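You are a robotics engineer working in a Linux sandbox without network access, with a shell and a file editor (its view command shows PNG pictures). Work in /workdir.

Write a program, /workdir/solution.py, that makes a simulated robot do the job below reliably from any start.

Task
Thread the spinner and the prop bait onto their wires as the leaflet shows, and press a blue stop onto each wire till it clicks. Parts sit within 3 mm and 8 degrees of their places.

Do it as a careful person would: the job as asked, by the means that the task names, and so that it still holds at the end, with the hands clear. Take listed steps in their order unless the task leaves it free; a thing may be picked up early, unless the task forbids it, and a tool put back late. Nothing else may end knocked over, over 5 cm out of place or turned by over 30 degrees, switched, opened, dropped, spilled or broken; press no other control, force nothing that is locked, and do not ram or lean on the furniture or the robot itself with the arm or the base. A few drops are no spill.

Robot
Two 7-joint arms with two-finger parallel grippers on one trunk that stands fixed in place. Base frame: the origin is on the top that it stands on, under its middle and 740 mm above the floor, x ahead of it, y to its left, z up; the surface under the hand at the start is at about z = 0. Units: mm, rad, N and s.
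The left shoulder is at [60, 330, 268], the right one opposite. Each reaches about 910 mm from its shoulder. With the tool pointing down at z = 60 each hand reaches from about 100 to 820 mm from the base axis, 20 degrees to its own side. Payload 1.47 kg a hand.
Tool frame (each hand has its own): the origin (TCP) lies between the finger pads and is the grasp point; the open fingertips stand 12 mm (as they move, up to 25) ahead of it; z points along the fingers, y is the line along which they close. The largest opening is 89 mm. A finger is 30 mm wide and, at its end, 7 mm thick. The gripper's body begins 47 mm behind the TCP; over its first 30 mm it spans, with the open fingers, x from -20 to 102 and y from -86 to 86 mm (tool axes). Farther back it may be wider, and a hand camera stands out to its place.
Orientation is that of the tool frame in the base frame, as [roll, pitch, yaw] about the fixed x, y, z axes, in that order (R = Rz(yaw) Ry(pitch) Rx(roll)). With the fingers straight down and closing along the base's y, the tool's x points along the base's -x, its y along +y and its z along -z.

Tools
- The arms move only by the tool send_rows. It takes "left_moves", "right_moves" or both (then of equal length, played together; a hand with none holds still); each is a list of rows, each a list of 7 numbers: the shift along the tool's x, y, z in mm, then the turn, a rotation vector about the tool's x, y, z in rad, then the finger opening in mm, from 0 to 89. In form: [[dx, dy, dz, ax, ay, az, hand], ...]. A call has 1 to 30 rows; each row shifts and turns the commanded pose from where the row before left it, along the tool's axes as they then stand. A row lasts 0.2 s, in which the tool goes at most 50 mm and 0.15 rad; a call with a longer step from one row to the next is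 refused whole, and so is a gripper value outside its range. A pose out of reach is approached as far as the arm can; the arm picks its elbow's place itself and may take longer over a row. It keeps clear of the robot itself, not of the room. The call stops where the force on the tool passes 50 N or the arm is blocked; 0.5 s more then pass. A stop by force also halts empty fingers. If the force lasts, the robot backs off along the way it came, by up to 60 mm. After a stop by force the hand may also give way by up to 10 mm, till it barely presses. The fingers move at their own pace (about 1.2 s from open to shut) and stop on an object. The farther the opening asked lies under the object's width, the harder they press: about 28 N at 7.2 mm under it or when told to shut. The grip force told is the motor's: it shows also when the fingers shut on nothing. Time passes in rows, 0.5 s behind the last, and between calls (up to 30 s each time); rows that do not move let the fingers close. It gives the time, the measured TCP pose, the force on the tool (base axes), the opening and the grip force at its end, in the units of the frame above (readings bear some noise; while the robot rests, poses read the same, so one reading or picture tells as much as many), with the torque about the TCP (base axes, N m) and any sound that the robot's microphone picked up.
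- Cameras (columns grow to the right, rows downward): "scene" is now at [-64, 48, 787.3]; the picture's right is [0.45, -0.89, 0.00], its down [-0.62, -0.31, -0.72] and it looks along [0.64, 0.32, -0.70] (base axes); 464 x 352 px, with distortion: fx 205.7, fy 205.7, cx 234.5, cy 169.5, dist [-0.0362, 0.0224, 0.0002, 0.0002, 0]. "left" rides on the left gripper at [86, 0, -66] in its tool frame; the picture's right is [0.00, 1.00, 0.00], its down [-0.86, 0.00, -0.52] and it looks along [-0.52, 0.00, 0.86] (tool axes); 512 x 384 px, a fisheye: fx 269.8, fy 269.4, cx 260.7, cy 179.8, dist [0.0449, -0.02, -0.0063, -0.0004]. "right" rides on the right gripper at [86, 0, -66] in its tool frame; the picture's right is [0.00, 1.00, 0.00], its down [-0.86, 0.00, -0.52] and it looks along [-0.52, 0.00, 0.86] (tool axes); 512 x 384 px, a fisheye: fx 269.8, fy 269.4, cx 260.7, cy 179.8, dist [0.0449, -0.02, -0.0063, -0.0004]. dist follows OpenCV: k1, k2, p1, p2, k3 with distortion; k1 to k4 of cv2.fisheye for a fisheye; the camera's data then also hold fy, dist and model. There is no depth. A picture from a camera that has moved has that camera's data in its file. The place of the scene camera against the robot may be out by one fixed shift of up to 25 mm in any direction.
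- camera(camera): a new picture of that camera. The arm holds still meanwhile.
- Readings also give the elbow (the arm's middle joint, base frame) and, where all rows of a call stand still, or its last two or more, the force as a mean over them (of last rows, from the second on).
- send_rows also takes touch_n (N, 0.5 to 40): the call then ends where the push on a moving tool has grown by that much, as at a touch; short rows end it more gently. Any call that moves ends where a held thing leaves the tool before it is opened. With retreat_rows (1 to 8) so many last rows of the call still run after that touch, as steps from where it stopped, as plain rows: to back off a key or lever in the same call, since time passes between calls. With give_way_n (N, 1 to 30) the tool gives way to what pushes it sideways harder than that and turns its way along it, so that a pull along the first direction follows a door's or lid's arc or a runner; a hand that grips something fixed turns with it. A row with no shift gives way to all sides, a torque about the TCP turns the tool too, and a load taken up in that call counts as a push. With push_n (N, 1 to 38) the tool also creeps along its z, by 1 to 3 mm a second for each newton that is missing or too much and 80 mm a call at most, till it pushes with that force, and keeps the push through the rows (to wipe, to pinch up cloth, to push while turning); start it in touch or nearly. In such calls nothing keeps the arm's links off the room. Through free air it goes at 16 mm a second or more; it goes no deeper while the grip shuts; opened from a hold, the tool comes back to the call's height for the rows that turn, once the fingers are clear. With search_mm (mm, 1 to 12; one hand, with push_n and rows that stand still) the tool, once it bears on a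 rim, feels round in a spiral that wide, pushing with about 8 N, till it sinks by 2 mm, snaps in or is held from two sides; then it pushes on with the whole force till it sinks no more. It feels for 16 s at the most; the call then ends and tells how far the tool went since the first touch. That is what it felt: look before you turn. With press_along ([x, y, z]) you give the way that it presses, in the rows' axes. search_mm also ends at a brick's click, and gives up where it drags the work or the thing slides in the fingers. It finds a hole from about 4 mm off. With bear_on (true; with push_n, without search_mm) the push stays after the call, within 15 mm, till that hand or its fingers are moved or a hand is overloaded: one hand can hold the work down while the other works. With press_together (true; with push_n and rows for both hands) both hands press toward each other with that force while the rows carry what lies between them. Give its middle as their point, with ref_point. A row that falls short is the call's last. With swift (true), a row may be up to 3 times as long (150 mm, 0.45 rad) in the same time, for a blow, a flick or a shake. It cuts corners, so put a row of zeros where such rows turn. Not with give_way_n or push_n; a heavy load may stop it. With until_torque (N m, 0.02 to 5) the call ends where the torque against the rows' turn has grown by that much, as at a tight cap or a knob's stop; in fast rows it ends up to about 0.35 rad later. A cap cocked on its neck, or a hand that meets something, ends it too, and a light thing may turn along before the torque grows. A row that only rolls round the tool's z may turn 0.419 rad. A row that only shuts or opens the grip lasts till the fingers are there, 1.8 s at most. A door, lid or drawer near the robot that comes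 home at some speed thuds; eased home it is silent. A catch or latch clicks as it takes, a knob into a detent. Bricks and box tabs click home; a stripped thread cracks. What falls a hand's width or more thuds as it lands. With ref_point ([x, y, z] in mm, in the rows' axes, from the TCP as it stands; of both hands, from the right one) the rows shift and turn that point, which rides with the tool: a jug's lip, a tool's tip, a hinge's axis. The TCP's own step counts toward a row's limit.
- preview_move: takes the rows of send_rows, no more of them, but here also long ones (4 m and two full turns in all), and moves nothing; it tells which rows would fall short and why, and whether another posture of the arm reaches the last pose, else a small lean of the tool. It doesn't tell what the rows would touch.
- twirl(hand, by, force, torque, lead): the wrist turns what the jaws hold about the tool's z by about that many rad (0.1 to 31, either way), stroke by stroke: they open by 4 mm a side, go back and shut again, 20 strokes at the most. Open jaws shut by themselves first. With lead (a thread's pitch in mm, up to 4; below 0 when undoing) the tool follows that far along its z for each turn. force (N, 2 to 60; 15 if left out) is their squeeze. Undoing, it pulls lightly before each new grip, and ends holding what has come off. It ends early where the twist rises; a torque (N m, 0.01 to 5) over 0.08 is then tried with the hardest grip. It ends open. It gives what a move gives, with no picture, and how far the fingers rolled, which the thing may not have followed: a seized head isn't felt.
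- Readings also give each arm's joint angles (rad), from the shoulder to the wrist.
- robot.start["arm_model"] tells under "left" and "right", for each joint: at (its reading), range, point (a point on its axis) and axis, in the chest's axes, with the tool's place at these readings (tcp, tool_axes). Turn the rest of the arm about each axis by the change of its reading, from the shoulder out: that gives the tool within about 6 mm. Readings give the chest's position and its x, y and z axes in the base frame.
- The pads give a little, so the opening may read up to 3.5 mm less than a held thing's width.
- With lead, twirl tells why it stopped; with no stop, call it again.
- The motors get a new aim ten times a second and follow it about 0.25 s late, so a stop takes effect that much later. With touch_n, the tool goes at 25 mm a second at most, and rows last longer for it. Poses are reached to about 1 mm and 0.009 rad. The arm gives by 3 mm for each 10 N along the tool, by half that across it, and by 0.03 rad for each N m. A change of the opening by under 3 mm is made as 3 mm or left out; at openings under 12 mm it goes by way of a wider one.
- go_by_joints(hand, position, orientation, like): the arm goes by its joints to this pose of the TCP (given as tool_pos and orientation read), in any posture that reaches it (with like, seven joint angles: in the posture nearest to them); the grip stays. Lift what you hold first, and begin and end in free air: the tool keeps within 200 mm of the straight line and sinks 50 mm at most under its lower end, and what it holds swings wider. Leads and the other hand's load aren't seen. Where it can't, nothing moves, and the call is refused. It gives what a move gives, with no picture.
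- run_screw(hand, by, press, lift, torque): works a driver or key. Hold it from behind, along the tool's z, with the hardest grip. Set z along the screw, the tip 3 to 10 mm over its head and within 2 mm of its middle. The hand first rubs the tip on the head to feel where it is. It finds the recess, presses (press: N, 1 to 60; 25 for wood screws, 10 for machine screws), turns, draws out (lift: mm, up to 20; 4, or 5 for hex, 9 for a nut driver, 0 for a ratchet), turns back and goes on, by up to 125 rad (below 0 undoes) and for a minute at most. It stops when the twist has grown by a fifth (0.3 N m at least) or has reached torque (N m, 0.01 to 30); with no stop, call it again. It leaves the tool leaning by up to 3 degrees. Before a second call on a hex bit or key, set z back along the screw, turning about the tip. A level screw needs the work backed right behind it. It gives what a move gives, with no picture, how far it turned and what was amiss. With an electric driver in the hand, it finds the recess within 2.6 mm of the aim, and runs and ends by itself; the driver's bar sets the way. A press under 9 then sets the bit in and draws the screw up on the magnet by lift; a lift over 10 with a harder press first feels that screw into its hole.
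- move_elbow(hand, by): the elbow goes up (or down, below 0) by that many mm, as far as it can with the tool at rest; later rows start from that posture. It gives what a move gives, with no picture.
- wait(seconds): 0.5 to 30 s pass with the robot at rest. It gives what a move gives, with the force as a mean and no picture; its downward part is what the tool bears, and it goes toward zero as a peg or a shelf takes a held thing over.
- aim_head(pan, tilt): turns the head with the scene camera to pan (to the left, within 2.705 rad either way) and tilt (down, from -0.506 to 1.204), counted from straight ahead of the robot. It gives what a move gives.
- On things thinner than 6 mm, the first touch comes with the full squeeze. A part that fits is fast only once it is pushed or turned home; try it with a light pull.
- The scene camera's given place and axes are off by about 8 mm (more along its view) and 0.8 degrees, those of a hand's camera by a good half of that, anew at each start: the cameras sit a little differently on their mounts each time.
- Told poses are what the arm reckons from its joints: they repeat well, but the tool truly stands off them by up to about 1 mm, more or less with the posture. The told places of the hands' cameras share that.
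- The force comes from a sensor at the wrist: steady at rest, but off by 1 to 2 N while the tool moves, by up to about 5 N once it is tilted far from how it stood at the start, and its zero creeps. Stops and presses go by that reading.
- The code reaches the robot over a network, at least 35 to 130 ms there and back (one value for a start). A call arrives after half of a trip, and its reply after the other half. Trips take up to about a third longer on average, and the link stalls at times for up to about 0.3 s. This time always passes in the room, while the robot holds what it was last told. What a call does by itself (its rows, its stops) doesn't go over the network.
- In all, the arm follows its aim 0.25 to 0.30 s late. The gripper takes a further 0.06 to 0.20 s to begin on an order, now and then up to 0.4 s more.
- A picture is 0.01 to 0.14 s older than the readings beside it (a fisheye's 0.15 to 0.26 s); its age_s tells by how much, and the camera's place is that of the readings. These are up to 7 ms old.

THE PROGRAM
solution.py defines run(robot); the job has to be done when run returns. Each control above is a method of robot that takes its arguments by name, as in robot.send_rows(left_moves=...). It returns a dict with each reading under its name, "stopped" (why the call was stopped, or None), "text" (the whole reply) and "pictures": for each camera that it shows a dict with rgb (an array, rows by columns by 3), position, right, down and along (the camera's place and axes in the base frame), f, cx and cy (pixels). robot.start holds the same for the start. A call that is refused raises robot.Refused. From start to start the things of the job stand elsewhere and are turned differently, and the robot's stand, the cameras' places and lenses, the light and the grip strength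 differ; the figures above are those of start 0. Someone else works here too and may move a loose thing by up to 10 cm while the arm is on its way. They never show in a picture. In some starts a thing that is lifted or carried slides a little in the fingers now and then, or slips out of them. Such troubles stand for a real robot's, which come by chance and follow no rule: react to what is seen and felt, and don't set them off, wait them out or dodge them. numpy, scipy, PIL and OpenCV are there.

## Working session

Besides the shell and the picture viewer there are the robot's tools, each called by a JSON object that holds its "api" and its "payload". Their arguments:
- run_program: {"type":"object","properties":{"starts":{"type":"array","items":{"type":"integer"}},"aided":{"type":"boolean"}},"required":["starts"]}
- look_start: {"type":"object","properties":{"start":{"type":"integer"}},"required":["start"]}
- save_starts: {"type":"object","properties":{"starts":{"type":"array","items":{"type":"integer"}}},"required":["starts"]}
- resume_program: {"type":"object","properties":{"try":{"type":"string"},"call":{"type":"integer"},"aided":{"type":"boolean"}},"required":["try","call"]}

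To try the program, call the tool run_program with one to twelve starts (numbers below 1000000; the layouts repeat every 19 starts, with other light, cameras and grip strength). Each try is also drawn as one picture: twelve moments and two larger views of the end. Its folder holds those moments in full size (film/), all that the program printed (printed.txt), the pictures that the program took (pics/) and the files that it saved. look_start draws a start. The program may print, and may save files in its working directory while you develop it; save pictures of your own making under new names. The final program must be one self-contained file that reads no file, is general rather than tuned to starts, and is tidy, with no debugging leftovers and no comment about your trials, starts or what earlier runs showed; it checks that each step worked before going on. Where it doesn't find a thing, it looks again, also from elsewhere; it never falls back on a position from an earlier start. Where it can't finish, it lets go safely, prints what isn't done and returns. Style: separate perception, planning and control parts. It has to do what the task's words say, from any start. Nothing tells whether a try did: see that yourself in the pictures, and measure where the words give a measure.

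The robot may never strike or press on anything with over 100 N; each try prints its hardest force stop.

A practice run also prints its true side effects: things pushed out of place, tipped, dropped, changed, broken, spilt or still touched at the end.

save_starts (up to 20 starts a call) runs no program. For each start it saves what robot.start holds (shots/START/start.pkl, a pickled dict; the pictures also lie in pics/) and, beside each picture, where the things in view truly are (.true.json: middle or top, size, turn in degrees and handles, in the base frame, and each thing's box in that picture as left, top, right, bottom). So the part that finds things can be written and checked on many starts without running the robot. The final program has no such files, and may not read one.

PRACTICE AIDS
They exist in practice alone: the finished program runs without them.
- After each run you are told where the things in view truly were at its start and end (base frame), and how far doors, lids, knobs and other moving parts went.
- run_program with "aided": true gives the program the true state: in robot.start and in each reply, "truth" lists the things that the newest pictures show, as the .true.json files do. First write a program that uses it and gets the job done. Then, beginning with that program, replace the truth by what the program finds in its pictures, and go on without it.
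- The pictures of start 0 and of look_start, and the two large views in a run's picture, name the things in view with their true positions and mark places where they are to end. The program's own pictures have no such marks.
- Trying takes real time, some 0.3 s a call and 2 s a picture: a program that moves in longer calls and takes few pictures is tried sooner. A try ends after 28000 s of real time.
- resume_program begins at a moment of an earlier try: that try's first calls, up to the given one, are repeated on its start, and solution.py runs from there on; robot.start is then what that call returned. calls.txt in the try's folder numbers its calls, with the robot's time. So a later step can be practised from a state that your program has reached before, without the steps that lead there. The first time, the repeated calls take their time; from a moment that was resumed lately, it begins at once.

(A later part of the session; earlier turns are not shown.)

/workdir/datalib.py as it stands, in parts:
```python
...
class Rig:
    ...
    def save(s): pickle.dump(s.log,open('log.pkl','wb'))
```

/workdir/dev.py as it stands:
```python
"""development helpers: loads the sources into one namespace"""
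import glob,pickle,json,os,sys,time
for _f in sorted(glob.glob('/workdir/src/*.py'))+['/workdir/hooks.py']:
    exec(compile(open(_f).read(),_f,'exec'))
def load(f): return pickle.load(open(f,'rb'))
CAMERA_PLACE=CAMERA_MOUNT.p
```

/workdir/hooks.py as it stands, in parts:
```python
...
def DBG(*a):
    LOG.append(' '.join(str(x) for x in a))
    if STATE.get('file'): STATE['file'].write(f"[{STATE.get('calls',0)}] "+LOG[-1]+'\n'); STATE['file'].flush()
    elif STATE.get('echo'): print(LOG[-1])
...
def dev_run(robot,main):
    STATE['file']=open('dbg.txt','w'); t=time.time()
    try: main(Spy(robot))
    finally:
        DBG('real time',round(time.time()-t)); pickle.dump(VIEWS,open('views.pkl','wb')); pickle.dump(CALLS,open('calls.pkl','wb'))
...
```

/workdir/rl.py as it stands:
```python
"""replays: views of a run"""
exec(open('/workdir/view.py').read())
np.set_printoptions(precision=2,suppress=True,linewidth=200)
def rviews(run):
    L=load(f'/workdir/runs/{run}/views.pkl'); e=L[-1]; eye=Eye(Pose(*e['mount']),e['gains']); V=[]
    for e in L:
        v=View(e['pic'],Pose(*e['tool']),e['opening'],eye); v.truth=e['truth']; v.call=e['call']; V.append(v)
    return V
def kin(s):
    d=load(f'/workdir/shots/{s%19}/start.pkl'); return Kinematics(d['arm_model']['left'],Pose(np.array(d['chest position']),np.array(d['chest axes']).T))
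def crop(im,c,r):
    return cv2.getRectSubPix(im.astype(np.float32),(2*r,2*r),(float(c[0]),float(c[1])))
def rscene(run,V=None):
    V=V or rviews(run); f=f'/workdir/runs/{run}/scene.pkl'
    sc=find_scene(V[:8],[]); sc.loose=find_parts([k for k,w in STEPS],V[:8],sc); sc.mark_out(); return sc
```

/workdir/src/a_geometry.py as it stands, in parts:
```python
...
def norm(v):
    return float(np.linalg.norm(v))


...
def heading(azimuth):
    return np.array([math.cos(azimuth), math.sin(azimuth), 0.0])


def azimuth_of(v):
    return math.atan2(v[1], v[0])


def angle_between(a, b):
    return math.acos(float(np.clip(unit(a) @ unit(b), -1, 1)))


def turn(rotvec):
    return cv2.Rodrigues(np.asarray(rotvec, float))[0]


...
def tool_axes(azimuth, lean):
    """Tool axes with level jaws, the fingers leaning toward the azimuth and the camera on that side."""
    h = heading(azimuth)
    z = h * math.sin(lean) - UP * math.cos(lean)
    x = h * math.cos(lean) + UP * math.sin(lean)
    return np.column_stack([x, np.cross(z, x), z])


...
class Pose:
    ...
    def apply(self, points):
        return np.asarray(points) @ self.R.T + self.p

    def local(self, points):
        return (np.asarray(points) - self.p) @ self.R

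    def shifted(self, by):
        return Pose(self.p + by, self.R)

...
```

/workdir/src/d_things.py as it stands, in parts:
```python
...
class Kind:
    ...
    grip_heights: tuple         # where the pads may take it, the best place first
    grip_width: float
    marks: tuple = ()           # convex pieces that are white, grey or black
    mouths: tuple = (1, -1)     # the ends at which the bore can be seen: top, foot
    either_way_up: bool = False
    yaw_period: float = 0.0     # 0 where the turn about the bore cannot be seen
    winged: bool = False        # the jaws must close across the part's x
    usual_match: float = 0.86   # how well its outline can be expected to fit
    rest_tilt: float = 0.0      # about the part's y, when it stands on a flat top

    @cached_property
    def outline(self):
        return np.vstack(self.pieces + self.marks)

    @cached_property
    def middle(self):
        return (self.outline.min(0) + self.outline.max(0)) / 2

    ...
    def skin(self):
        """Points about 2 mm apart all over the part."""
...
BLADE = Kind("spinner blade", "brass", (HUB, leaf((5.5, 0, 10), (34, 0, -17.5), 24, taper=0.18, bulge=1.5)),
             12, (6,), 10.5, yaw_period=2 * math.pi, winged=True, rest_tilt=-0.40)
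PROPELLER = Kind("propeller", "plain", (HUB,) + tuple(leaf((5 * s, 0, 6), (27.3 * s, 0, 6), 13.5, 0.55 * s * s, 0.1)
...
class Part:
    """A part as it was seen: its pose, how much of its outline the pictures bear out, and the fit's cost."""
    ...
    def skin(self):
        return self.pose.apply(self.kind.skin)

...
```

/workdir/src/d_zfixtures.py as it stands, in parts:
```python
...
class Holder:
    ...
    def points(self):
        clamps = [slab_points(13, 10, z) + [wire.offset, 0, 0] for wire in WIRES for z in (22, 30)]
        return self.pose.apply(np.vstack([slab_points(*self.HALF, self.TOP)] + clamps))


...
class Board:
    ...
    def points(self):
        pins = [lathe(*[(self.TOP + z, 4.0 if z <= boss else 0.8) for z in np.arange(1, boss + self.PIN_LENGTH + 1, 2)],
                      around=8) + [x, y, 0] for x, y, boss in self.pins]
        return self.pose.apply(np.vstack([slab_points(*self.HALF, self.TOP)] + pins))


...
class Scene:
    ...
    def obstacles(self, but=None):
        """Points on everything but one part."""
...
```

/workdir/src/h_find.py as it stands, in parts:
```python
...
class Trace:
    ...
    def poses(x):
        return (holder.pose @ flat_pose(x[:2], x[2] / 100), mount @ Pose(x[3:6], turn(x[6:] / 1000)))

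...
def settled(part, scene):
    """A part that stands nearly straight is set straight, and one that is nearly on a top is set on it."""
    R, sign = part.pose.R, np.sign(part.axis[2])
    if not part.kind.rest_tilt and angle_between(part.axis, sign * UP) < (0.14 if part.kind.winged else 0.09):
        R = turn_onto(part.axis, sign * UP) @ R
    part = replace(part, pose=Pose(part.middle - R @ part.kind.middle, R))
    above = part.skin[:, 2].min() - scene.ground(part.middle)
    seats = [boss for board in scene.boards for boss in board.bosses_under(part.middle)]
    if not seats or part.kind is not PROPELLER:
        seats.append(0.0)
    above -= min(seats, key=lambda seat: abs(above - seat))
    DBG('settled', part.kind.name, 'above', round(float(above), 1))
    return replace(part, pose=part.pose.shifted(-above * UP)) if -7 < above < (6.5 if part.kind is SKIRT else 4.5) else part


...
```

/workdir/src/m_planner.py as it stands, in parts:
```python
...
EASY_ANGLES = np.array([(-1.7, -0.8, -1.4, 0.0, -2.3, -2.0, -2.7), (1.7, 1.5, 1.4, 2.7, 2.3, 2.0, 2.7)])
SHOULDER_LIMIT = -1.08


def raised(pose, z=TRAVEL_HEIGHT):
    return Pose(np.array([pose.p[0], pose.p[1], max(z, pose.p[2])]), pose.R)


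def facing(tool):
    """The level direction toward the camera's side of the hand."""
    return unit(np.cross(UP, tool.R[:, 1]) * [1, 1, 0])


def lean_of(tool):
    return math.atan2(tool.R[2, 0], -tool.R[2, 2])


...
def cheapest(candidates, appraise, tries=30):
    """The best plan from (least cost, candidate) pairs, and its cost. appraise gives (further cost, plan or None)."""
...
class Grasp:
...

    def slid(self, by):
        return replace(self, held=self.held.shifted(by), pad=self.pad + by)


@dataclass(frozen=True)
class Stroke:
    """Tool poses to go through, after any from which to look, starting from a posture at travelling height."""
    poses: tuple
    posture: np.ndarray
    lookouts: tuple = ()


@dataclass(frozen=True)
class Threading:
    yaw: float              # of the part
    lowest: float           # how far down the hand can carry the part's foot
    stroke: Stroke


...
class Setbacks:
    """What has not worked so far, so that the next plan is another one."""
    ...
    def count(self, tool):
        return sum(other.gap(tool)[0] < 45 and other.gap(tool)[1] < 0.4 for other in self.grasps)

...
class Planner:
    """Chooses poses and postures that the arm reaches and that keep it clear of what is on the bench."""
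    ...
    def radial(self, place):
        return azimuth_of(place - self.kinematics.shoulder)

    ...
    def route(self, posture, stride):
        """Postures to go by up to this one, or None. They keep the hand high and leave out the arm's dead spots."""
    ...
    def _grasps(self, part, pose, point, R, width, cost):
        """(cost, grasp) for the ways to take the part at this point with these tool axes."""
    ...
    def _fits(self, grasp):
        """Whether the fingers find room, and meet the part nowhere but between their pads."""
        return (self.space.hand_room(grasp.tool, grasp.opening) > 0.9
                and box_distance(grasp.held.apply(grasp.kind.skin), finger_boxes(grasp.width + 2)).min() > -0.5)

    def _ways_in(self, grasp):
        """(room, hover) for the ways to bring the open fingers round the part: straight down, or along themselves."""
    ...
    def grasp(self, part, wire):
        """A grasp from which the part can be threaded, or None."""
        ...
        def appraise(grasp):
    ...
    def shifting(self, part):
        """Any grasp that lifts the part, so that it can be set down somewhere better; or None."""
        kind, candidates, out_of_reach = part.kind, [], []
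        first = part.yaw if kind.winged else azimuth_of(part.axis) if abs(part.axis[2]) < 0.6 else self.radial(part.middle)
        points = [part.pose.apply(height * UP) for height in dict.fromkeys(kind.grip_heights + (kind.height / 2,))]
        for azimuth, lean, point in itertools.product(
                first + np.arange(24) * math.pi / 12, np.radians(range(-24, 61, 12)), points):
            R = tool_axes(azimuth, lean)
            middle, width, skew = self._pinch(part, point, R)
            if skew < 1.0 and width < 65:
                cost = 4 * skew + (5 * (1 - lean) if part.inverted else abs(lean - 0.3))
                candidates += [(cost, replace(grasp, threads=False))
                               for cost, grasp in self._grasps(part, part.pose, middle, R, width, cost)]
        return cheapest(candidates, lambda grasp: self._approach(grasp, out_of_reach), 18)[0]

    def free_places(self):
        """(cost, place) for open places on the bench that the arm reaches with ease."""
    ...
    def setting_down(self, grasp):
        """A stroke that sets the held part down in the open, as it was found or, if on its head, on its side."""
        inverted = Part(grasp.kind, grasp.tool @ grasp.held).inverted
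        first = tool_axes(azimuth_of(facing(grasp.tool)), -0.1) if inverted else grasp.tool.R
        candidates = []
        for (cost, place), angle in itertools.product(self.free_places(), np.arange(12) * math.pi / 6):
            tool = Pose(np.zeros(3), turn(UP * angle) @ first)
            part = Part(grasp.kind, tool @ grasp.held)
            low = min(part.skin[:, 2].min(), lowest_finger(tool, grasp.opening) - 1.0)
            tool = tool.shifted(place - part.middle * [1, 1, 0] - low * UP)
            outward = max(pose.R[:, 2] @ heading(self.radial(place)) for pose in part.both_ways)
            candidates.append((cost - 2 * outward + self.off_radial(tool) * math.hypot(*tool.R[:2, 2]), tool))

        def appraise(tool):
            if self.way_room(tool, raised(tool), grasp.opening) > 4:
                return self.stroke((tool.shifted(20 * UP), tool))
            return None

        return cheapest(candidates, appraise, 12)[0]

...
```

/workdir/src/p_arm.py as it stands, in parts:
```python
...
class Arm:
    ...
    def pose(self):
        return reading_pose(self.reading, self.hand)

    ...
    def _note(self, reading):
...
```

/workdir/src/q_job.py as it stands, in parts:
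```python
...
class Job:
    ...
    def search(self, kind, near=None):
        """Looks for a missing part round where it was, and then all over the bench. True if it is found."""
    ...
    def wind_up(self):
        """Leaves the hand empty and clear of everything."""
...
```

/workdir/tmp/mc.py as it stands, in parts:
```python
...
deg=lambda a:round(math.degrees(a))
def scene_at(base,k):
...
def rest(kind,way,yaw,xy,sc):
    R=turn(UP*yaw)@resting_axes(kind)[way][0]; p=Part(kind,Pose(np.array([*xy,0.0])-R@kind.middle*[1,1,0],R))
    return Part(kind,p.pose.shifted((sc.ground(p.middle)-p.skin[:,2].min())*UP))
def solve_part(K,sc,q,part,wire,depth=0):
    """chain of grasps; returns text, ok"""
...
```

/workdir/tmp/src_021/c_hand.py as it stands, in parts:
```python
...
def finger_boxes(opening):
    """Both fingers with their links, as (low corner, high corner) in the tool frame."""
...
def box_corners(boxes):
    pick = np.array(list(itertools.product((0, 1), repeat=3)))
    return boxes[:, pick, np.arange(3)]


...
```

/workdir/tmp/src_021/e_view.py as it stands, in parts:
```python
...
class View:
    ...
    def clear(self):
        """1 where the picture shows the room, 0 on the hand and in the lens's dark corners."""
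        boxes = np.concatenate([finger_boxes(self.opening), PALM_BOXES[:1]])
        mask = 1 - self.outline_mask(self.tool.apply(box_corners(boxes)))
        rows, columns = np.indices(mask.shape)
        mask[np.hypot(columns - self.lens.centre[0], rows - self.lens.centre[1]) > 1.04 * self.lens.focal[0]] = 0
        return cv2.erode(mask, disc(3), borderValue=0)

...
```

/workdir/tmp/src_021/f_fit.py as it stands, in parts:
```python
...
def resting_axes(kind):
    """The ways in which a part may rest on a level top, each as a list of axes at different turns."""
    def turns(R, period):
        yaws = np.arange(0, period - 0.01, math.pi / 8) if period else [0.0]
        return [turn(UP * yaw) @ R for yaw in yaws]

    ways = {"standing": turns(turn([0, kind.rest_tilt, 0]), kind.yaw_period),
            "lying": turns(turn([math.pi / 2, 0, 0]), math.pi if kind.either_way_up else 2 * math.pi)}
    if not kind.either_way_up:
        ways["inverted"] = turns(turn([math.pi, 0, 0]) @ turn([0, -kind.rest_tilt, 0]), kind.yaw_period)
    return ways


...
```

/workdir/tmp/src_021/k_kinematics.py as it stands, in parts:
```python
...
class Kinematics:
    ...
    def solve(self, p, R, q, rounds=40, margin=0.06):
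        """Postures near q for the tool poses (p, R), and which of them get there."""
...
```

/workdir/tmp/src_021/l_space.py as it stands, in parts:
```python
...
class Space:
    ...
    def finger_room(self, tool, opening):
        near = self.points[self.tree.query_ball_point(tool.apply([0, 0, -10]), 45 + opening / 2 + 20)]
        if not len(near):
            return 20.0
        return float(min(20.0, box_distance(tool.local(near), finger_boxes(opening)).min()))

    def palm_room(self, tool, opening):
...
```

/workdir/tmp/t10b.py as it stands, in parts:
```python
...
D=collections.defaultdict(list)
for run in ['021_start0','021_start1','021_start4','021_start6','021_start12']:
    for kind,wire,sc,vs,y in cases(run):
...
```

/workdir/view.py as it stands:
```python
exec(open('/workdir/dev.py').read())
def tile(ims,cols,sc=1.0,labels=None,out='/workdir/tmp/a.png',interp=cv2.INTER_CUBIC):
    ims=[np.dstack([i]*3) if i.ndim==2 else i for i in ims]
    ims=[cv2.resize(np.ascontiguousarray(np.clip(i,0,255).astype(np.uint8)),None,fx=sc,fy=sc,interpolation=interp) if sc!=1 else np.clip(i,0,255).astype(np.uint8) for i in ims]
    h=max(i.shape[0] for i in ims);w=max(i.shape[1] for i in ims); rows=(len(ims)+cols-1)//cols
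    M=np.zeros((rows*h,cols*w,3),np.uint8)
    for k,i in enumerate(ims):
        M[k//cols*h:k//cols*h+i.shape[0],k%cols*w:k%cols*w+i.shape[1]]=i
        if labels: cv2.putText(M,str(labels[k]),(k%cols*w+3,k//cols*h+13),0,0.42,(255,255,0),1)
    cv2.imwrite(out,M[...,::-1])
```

```bash
cd /workdir && cat view.py | head -40; cat > tmp/mcmap.py <<'EOF'
__name__='x'; exec(open('/workdir/tmp/mc.py').read())
import re
L=[l for f in sys.argv[1:] for l in open(f)]; runs=sorted({l.split()[1] for l in L}); ims=[]
for run in runs:
    f=f'runs/{run}/obst.npy'
    if not os.path.exists(f): np.save(f,rscene(run).obstacles())
    ob=np.load(f); im=np.full((400,400,3),255,np.uint8); px=lambda p:(int((750-p[1])/2),int((1050-p[0])/2))
    for p in ob[np.argsort(ob[:,2])]:
        c=int(max(0,225-p[2]*1.5)); cv2.circle(im,px(p),1,(c,c,c),-1)
    for l in L:
        if l.split()[1]==run:
            xy=eval(re.search(r'\[.*?\]',l).group(0)); cv2.circle(im,px(xy),3,(0,160,0) if l.startswith('ok') else (255,160,0) if 'LOOP' in l else (255,0,0),-1)
    cv2.putText(im,run,(5,15),0,.5,(0,0,0)); ims.append(im)
ims+=[ims[0]*0]*(-len(ims)%3)
cv2.imwrite('tmp/a.png',np.vstack([np.hstack(ims[i:i+3]) for i in range(0,len(ims),3)])[...,::-1])
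EOF
python tmp/mcmap.py tmp/o1.txt tmp/o2.txt
```

```text
exec(open('/workdir/dev.py').read())
def tile(ims,cols,sc=1.0,labels=None,out='/workdir/tmp/a.png',interp=cv2.INTER_CUBIC):
    ims=[np.dstack([i]*3) if i.ndim==2 else i for i in ims]
    ims=[cv2.resize(np.ascontiguousarray(np.clip(i,0,255).astype(np.uint8)),None,fx=sc,fy=sc,interpolation=interp) if sc!=1 else np.clip(i,0,255).astype(np.uint8) for i in ims]
    h=max(i.shape[0] for i in ims);w=max(i.shape[1] for i in ims); rows=(len(ims)+cols-1)//cols
    M=np.zeros((rows*h,cols*w,3),np.uint8)
    for k,i in enumerate(ims):
        M[k//cols*h:k//cols*h+i.shape[0],k%cols*w:k%cols*w+i.shape[1]]=i
        if labels: cv2.putText(M,str(labels[k]),(k%cols*w+3,k//cols*h+13),0,0.42,(255,255,0),1)
    cv2.imwrite(out,M[...,::-1])
```

View /workdir/tmp/a.png

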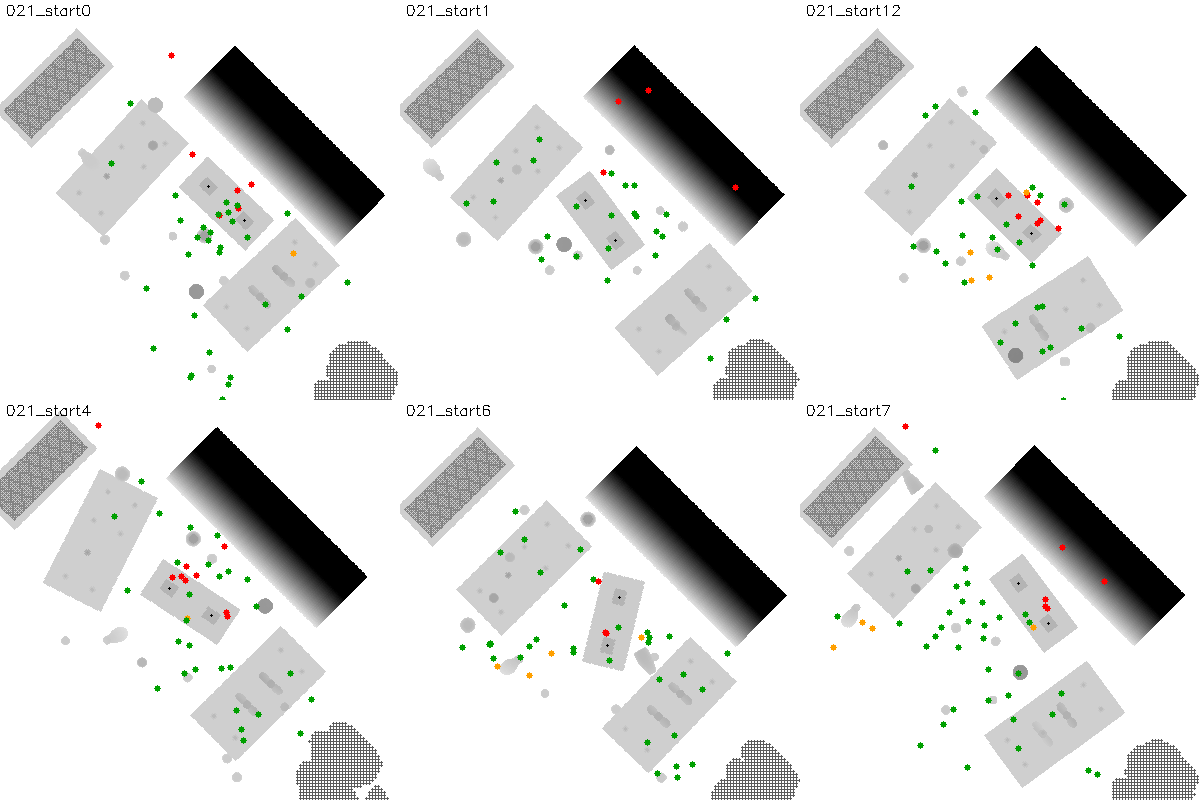

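```bash
cd /workdir && cat > tmp/t20.py <<'EOF'
__name__='x'; exec(open('/workdir/tmp/mc.py').read())
def setup(run):
    s=int(run.split('start')[1]); K=kin(s); q=np.array(load(f'shots/{s%19}/start.pkl')['left_joint angles']); q=K.solve(raised(K.pose(q)).p,K.pose(q).R,q)[0][0]; return rscene(run),K,q
base,K,q=setup('021_start7'); part=[p for p in base.loose if p.kind is SKIRT][0]; sc=scene_at(base,1)
print(part.middle,part.axis,solve_part(K,sc,q,part,SPINNER))
V=rviews('021_start7'); print([ (t['centre'],t['yaw'],t['tilt']) for t in V[1].truth if 'skirt' in str(t)])
EOF
python tmp/t20.py; grep -n "no grasp" -B6 runs/021_start1/dbg.txt | tail -24 | cut -c1-200; grep -n "=====" runs/021_start1/dbg.txt | tail -1
```

```text
[887.8 527.6  13.3] [0.8 0.6 0. ] ('shift lean 48 | grasp lean -10 Lt 80', True)
[([886.0, 525.0, 14.0], 127.0, 81)]
399:[608] no grasp [645.6 211.3   5.9] [ 0.7 -0.7 -0. ]
--
452-[755] view 138
453-[764] view 139
454-[768] view 140
455-[768] support 211
456-[768] holder [-0.   0.1  0. ] 0.0
457-[771] set down [540.5 468.    7.7] [-1.  -0.3  0. ]
458:[773] no grasp [540.5 468.    7.7] [-1.  -0.3  0. ]
--
477-[820] SLIPPED 0.0 [536.9 461.7 269.6] stopped (left hand): the held thing left the tool; the commanded pose is now the measured one
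478-[831] view 149
479-[840] view 150
480-[849] view 151
481-[849] settled stop above 0.8
482-[849] look for stop [(array([679.4, 383.8,  21. ]), array([-0.,  0.,  1.]))]
483:[849] no grasp [679.4 383.8  21. ] [-0.  0.  1.]
484-[854] view 152
485-[859] view 153
486-[864] view 154
487-[872] view 155
488-[872] again stop [680.  384.7  20.2] [-1.   0.2 -0. ] 1.05 [0.9] 3
489-[872] settled stop above 0.3
490:[872] no grasp [680.  384.7  19.8] [-1.   0.2 -0. ]
398:[608] ===== stop prop bait 955.9
```

```bash
cd /workdir && cat > tmp/t21.py <<'EOF'
__name__='x'; exec(open('/workdir/tmp/mc.py').read())
def setup(run):
    s=int(run.split('start')[1]); K=kin(s); q=np.array(load(f'shots/{s%19}/start.pkl')['left_joint angles']); q=K.solve(raised(K.pose(q)).p,K.pose(q).R,q)[0][0]; return rscene(run),K,q
base,K,q=setup('021_start1'); sc=scene_at(base,12)
for yaw in np.arange(0,6.28,0.785)+math.atan2(.2,-1)+math.pi/2:
    part=rest(STOP,'lying',yaw,(680,384.7),sc); print(part.middle,part.axis,sc.holder.pose.local(part.middle),solve_part(K,sc,q,part,PROP_BAIT))
EOF
python tmp/t21.py
```

```text
[680.  384.7  19.8] [-1.   0.2  0. ] [ 78.5 -13.2  19.8] ('NO SHIFT', False)
[680.  384.7  19.8] [-0.8 -0.6  0. ] [ 78.5 -13.2  19.8] ('NO SHIFT', False)
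[680.  384.7  19.8] [-0.2 -1.   0. ] [ 78.5 -13.2  19.8] ('NO SHIFT', False)
[680.  384.7  19.8] [ 0.6 -0.8  0. ] [ 78.5 -13.2  19.8] ('NO SHIFT', False)
[680.  384.7  19.8] [ 1.  -0.2  0. ] [ 78.5 -13.2  19.8] ('NO SHIFT', False)
[680.  384.7  19.8] [0.8 0.6 0. ] [ 78.5 -13.2  19.8] ('NO SHIFT', False)
[680.  384.7  19.8] [0.2 1.  0. ] [ 78.5 -13.2  19.8] ('NO SHIFT', False)
[680.  384.7  19.8] [-0.6  0.8  0. ] [ 78.5 -13.2  19.8] ('NO SHIFT', False)
```

```bash
cd /workdir && cat > tmp/why.py <<'EOF'
__name__='x'; exec(open('/workdir/tmp/mc.py').read())
import collections
def setup(run):
    s=int(run.split('start')[1]); K=kin(s); q=np.array(load(f'shots/{s%19}/start.pkl')['left_joint angles']); q=K.solve(raised(K.pose(q)).p,K.pose(q).R,q)[0][0]; return rscene(run),K,q
def why(K,sc,q,part):
    P=Planner(K,replace(sc,loose=sc.loose+[part]),q,Setbacks(),part); C=collections.defaultdict(set); orig=P._approach
    def ap(g,o):
        key=(deg(azimuth_of(facing(g.tool))),deg(lean_of(g.tool)))
        if P.space.finger_room(g.tool,g.opening)<=.9: C['finger'].add(key)
        elif P.space.palm_room(g.tool,g.opening)<=.9: C['palm'].add(key)
        elif not P._fits(g): C['self'].add(key)
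        elif max(w[0] for w in P._ways_in(g))<=1.2: C['way'].add(key)
        else:
            r=orig(g,o); C['ok' if r and r[1] else 'reach'].add(key); return r
    P._approach=ap; P.shifting(part)
    for k,v in C.items(): print('  ',k,len(v),sorted(v) if len(v)<40 else '')
EOF
cat > tmp/t21.py <<'EOF'
exec(open('/workdir/tmp/why.py').read())
base,K,q=setup('021_start1'); sc=scene_at(base,12); print(deg(sc.holder.yaw),sc.holder.pose.p)
for yaw in np.arange(0,3,0.785)+math.atan2(.2,-1)+math.pi/2:
    part=rest(STOP,'lying',yaw,(680,384.7),sc); print(part.middle,part.axis,sc.holder.pose.local(part.middle)); why(K,sc,q,part)
EOF
python tmp/t21.py
```

```text
36 [609.  348.7   0. ]
[680.  384.7  19.8] [-1.   0.2  0. ] [ 78.5 -13.2  19.8]
   finger 167 
   palm 14 [(-176, 0), (-176, 12), (-176, 24), (-161, 0), (-41, 0), (-26, 0), (-11, 0), (4, -24), (4, -12), (4, 0), (19, 0), (139, 0), (154, 0), (169, 0)]
[680.  384.7  19.8] [-0.8 -0.6  0. ] [ 78.5 -13.2  19.8]
   finger 167 
   palm 14 [(-176, 0), (-176, 12), (-176, 24), (-161, 0), (-41, 0), (-26, 0), (-11, 0), (4, -24), (4, -12), (4, 0), (19, 0), (139, 0), (154, 0), (169, 0)]
[680.  384.7  19.8] [-0.2 -1.   0. ] [ 78.5 -13.2  19.8]
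   palm 14 [(-176, 0), (-176, 12), (-176, 24), (-161, 0), (-41, 0), (-26, 0), (-11, 0), (4, -24), (4, -12), (4, 0), (19, 0), (139, 0), (154, 0), (169, 0)]
   finger 167 
[680.  384.7  19.8] [ 0.6 -0.8  0. ] [ 78.5 -13.2  19.8]
   finger 167 
   palm 14 [(-176, 0), (-176, 12), (-176, 24), (-161, 0), (-41, 0), (-26, 0), (-11, 0), (4, -24), (4, -12), (4, 0), (19, 0), (139, 0), (154, 0), (169, 0)]
```

```bash
cd /workdir && cat > tmp/ed.py <<'EOF'
class Ed:
    def __init__(s,p): s.p='/workdir/src/'+p if '/' not in p else p; s.s=open(s.p).read()
    def rep(s,a,b):
        assert s.s.count(a)==1,(a,s.s.count(a)); s.s=s.s.replace(a,b); return s
    def between(s,a,b,new):
        assert s.s.count(a)==1,(a,s.s.count(a)); i=s.s.index(a); j=s.s.index(b,i); s.s=s.s[:i]+new+s.s[j:]; return s
    def __enter__(s): return s
    def __exit__(s,t,*a):
        if t is None: open(s.p,'w').write(s.s)
EOF
python - <<'EOF'
exec(open('/workdir/tmp/ed.py').read())
with Ed('d_things.py') as e:
    e.rep("    rest_tilt: float = 0.0      # about the part's y, when it stands on a flat top\n","    rest_tilts: tuple = (0, 0)  # about the part's y, when it rests on a flat top foot down, and foot up\n")
    e.rep("rest_tilt=-0.40)","rest_tilts=(-0.40, -0.77))")
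with Ed('f_fit.py') as e:
    e.rep("turn([0, kind.rest_tilt, 0])","turn([0, kind.rest_tilts[0], 0])")
    e.rep("turn([0, -kind.rest_tilt, 0])","turn([0, kind.rest_tilts[1], 0])")
with Ed('h_find.py') as e:
    e.rep("if not part.kind.rest_tilt and","if not any(part.kind.rest_tilts) and")
with Ed('m_planner.py') as e:
    e.rep("SHOULDER_LIMIT = -1.08\n","""SHOULDER_LIMIT = -1.08
RELEASE_AXES = [turn([roll, 0, 0]) @ tool_axes(0, lean)
                for lean in np.radians(range(-48, 61, 12)) for roll in np.radians((0, -30, 30, -55, 55))]
""")
    e.rep('''    def slid(self, by):
        return replace(self, held=self.held.shifted(by), pad=self.pad + by)
''','''    def slid(self, by):
        return replace(self, held=self.held.shifted(by), pad=self.pad + by)

    def releases(self):
        """Costs, tool axes and tool heights for letting the part go on the bench, best so that it comes to stand."""
        kind, axes = self.kind, np.array([self.tool.R] + RELEASE_AXES)
        ups = axes[:, 2].T
        part, fingers, palm = (-(points.reshape(-1, 3) @ ups).min(0) for points in (
            self.held.apply(kind.outline), box_corners(finger_boxes(self.opening)), box_corners(PALM_BOXES)))
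        heights = np.max([part, fingers + 1, palm + 12], 0)
        cosines = self.held.R[:, 2] @ ups
        tilts = np.arccos(np.clip(np.abs(cosines) if kind.either_way_up else cosines, -1, 1))
        if kind.winged:
            costs = 8 * np.maximum(0, tilts - 0.45)
        else:
            costs = 2 * np.minimum(tilts, 0.7 + np.abs(tilts - math.pi / 2)) + 4 * np.maximum(0, tilts - math.pi / 2)
        return costs + (heights - part) / 6 + 1.5 * np.abs(ups[1]), axes, heights
''')
    e.between("                cost = 4 * skew + (5 * (1 - lean)","        return cheapest(candidates, lambda grasp: self._approach","""                candidates += [(cost + grasp.releases()[0].min(), replace(grasp, threads=False)) for cost, grasp
                               in self._grasps(part, part.pose, middle, R, width, 4 * skew + 0.5 * abs(lean - 0.3))]
""")
    e.between('        """A stroke that sets the held part down in the open','        def appraise(tool):','''        """A stroke that sets the held part down in the open, or None."""
        releases, candidates = sorted(zip(*grasp.releases()), key=lambda release: release[0])[:5], []
        for (place_cost, place), (cost, R, height), angle in itertools.product(
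                self.free_places(), releases, np.arange(12) * math.pi / 6):
            tool, outward = Pose(height * UP, turn(UP * angle) @ R), heading(self.radial(place))
            part = Part(grasp.kind, tool @ grasp.held)
            cost += place_cost + 1.5 * (norm(tool.R[:2, 2]) - tool.R[:, 2] @ outward) - facing(tool) @ outward * 0.3
            if not part.upright:
                cost += 2 - 2 * max(pose.R[:, 2] @ outward for pose in part.both_ways)
            candidates.append((cost, tool.shifted(place - part.middle * [1, 1, 0])))

''')
EOF
cat > tmp/t22.py <<'EOF'
exec(open('/workdir/tmp/why.py').read())
base,K,q=setup('021_start6')
for k,way in ((7,'inverted'),(0,'lying'),(8,'inverted'),(12,'inverted'),(7,'lying'),(3,'inverted')):
  sc=scene_at(base,k); kind,wire=STEPS[k]
  for yaw in np.arange(0,6,1.57):
    part=rest(kind,way,yaw,(480,420),sc); t=time.time(); P=Planner(K,replace(sc,loose=sc.loose+[part]),q,Setbacks(),part); g=P.grasp(part,wire)
    if g: print(kind.name,way,'direct',deg(lean_of(g.tool)),deg(angle_between(g.held.R[:,2],-UP))); continue
    g=P.shifting(part)
    if not g: print(kind.name,way,'none'); continue
    P=Planner(K,sc,g.posture,Setbacks()); st=P.setting_down(g); p2=Part(kind,st.poses[1]@g.held)
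    print(kind.name,way,'az',deg(azimuth_of(facing(g.tool))),'lean',deg(lean_of(g.tool)),'w',round(g.width,1),'-> az',deg(azimuth_of(facing(st.poses[1]))),'lean',deg(lean_of(st.poses[1])),'roll',deg(math.asin(st.poses[1].R[2,1])),'tilt',deg(angle_between(p2.axis,UP)),'drop',round(p2.skin[:,2].min()),st.posture,P.route(st.posture,70) is not None,round(time.time()-t,1))
EOF
python tmp/t22.py
```

```text
spinner blade inverted direct -36 100
spinner blade inverted direct -36 100
spinner blade inverted direct -36 100
spinner blade inverted direct -36 100
propeller lying az 90 lean 0 w 54.6 -> az -30 lean 60 roll 0 tilt 150 drop 0 [-0.9 -0.1  0.4  2.3  1.4  0.8 -2. ] True 1.2
propeller lying az 0 lean 0 w 54.6 -> az -30 lean 60 roll 0 tilt 30 drop 0 [-0.4 -0.1 -0.   2.3  1.4  0.8 -2. ] True 1.3
propeller lying az 90 lean 0 w 54.6 -> az -30 lean 60 roll 0 tilt 30 drop 0 [-0.9 -0.1  0.4  2.3  1.4  0.8 -2. ] True 1.3
propeller lying az 0 lean 0 w 54.6 -> az -30 lean 60 roll 0 tilt 150 drop 0 [-0.4 -0.1 -0.   2.3  1.4  0.8 -2. ] True 1.2
head inverted az 12 lean -24 w 25.1 -> az 0 lean 60 roll 0 tilt 96 drop 0 [ 0.3 -0.4 -0.5  2.5  2.1  0.1 -2.3] True 2.5
head inverted az 12 lean -24 w 24.8 -> az 0 lean 60 roll 0 tilt 96 drop 1 [ 0.3 -0.4 -0.5  2.5  2.1  0.1 -2.3] True 2.4
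head inverted az 12 lean -24 w 25.1 -> az 0 lean 60 roll 0 tilt 96 drop 0 [ 0.3 -0.4 -0.5  2.5  2.1  0.1 -2.3] True 2.2
head inverted az 12 lean -24 w 24.8 -> az 0 lean 60 roll 0 tilt 96 drop 1 [ 0.3 -0.4 -0.5  2.5  2.1  0.1 -2.3] True 2.4
stop inverted az 27 lean 60 w 11.8 -> az -150 lean -24 roll 0 tilt 96 drop 8 [ 0.3 -0.3 -0.5  2.3 -0.4  0.7 -2.6] True 1.3
stop inverted az 42 lean 60 w 11.8 -> az 180 lean -24 roll 0 tilt 96 drop 8 [-1.  -0.3  0.6  2.3  0.5  0.7  2.5] True 1.7
stop inverted az 27 lean 60 w 11.8 -> az -150 lean -24 roll 0 tilt 96 drop 8 [ 0.3 -0.3 -0.5  2.3 -0.4  0.7 -2.6] True 1.5
stop inverted az 42 lean 60 w 11.8 -> az 180 lean -24 roll 0 tilt 96 drop 8 [-1.  -0.3  0.6  2.3  0.5  0.7  2.5] True 1.6
spinner blade lying az -75 lean -12 w 45.8 -> az 0 lean 60 roll 0 tilt 23 drop 0 [ 0.3 -0.3 -0.5  2.5  2.   0.1 -2.3] True 1.3
spinner blade lying az 15 lean -12 w 45.8 -> az 30 lean 60 roll 0 tilt 23 drop 0 [-0.1 -0.1  0.2  2.6  1.1 -0.6 -0.7] True 1.1
spinner blade lying az 105 lean -12 w 45.8 -> az 30 lean 60 roll 0 tilt 23 drop 0 [-0.7 -0.3  0.4  2.5 -2.1  0.1  2.3] True 1.2
spinner blade lying az 120 lean 0 w 15.9 -> az 0 lean 60 roll -30 tilt 36 drop 0 [-0.3 -0.2  0.   2.8  0.1 -0.6 -0.6] True 1.3
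bullet weight inverted az 27 lean -24 w 14.4 -> az 30 lean 60 roll 0 tilt 96 drop 0 [-0.8 -0.4  0.5  2.5 -2.   0.1  2.3] True 1.7
bullet weight inverted az 12 lean -24 w 14.3 -> az 30 lean 60 roll 0 tilt 96 drop 0 [-0.8 -0.4  0.5  2.5 -2.   0.1  2.3] True 1.5
bullet weight inverted az 27 lean -24 w 14.4 -> az 30 lean 60 roll 0 tilt 96 drop 0 [-0.8 -0.4  0.5  2.5 -2.   0.1  2.3] True 1.6
bullet weight inverted az 12 lean -24 w 14.3 -> az 30 lean 60 roll 0 tilt 96 drop 0 [-0.8 -0.4  0.5  2.5 -2.   0.1  2.3] True 1.7
```

```bash
cd /workdir && cat solution.py && cat tmp/ev.sh && cat >> hooks.py <<'EOF'
def with_drops(chance):
    """practice: lets parts fall on purpose, and goes on after a step that fails"""
    import traceback,random
    take,do_step=Job.take,Job.do_step; rng=random.Random(); plan={}
    def take2(self,part,grasp):
        ok=take(self,part,grasp)
        if ok and plan.pop('due',False): plan['in']=rng.choice([0,1,1,1,2,2,2,3,3,4,5,6,7,8])
        return ok
    def wrapped(f):
        def g(self,*a,**k):
            if self.held_width and 'in' in plan:
                plan['in']-=1
                if plan['in']<0:
                    del plan['in']; DBG('INJECT',self.pose.p); w=self.held_width
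                    self._note(self.robot.send_rows(left_moves=[[0.]*6+[w+10.]])); self._note(self.robot.send_rows(left_moves=[[0.]*7]))
            return f(self,*a,**k)
        return g
    def do2(self,kind,wire):
        plan.clear(); plan['due']=rng.random()<(0.9 if kind.winged else chance)
        try: do_step(self,kind,wire)
        except Exception as e:
            DBG('FAILED STEP',kind.name,repr(e) if isinstance(e,Unfinished) else traceback.format_exc()); plan.clear(); self.wind_up()
    Job.take,Job.do_step,Arm.move,Arm.swing=take2,do2,wrapped(Arm.move),wrapped(Arm.swing)
EOF
sed -i "s|    STATE\['file'\]=open('dbg.txt','w'); t=time.time()|    STATE['file']=open('dbg.txt','w'); t=time.time(); DBG(os.getcwd())\n    if os.path.exists('/workdir/tmp/INJECT'): with_drops(float(open('/workdir/tmp/INJECT').read()))|" hooks.py; echo 0.5 > tmp/INJECT; python -c "exec(open('dev.py').read()); with_drops(.5)"; rm -rf tmp/src_022; cp -r src tmp/src_022
```

```text
exec(open('/workdir/dev.py').read())
_main=run
def run(robot): dev_run(robot,_main)
#!/bin/bash
# notable events of runs
for r in "$@"; do echo "### $r"; grep -E "=====|SLIP|MISSED|touched|no route|no grasp|refused|REFUSED|swing off|STOPPED|short|wriggled|look for|set down|SHIFT|enter False|real time|turning|turned" runs/$r/dbg.txt | awk '{ if ($2=="=====") {h=$0; next} if (h!="") {print h; h=""} print }' | cut -c1-170; done
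```

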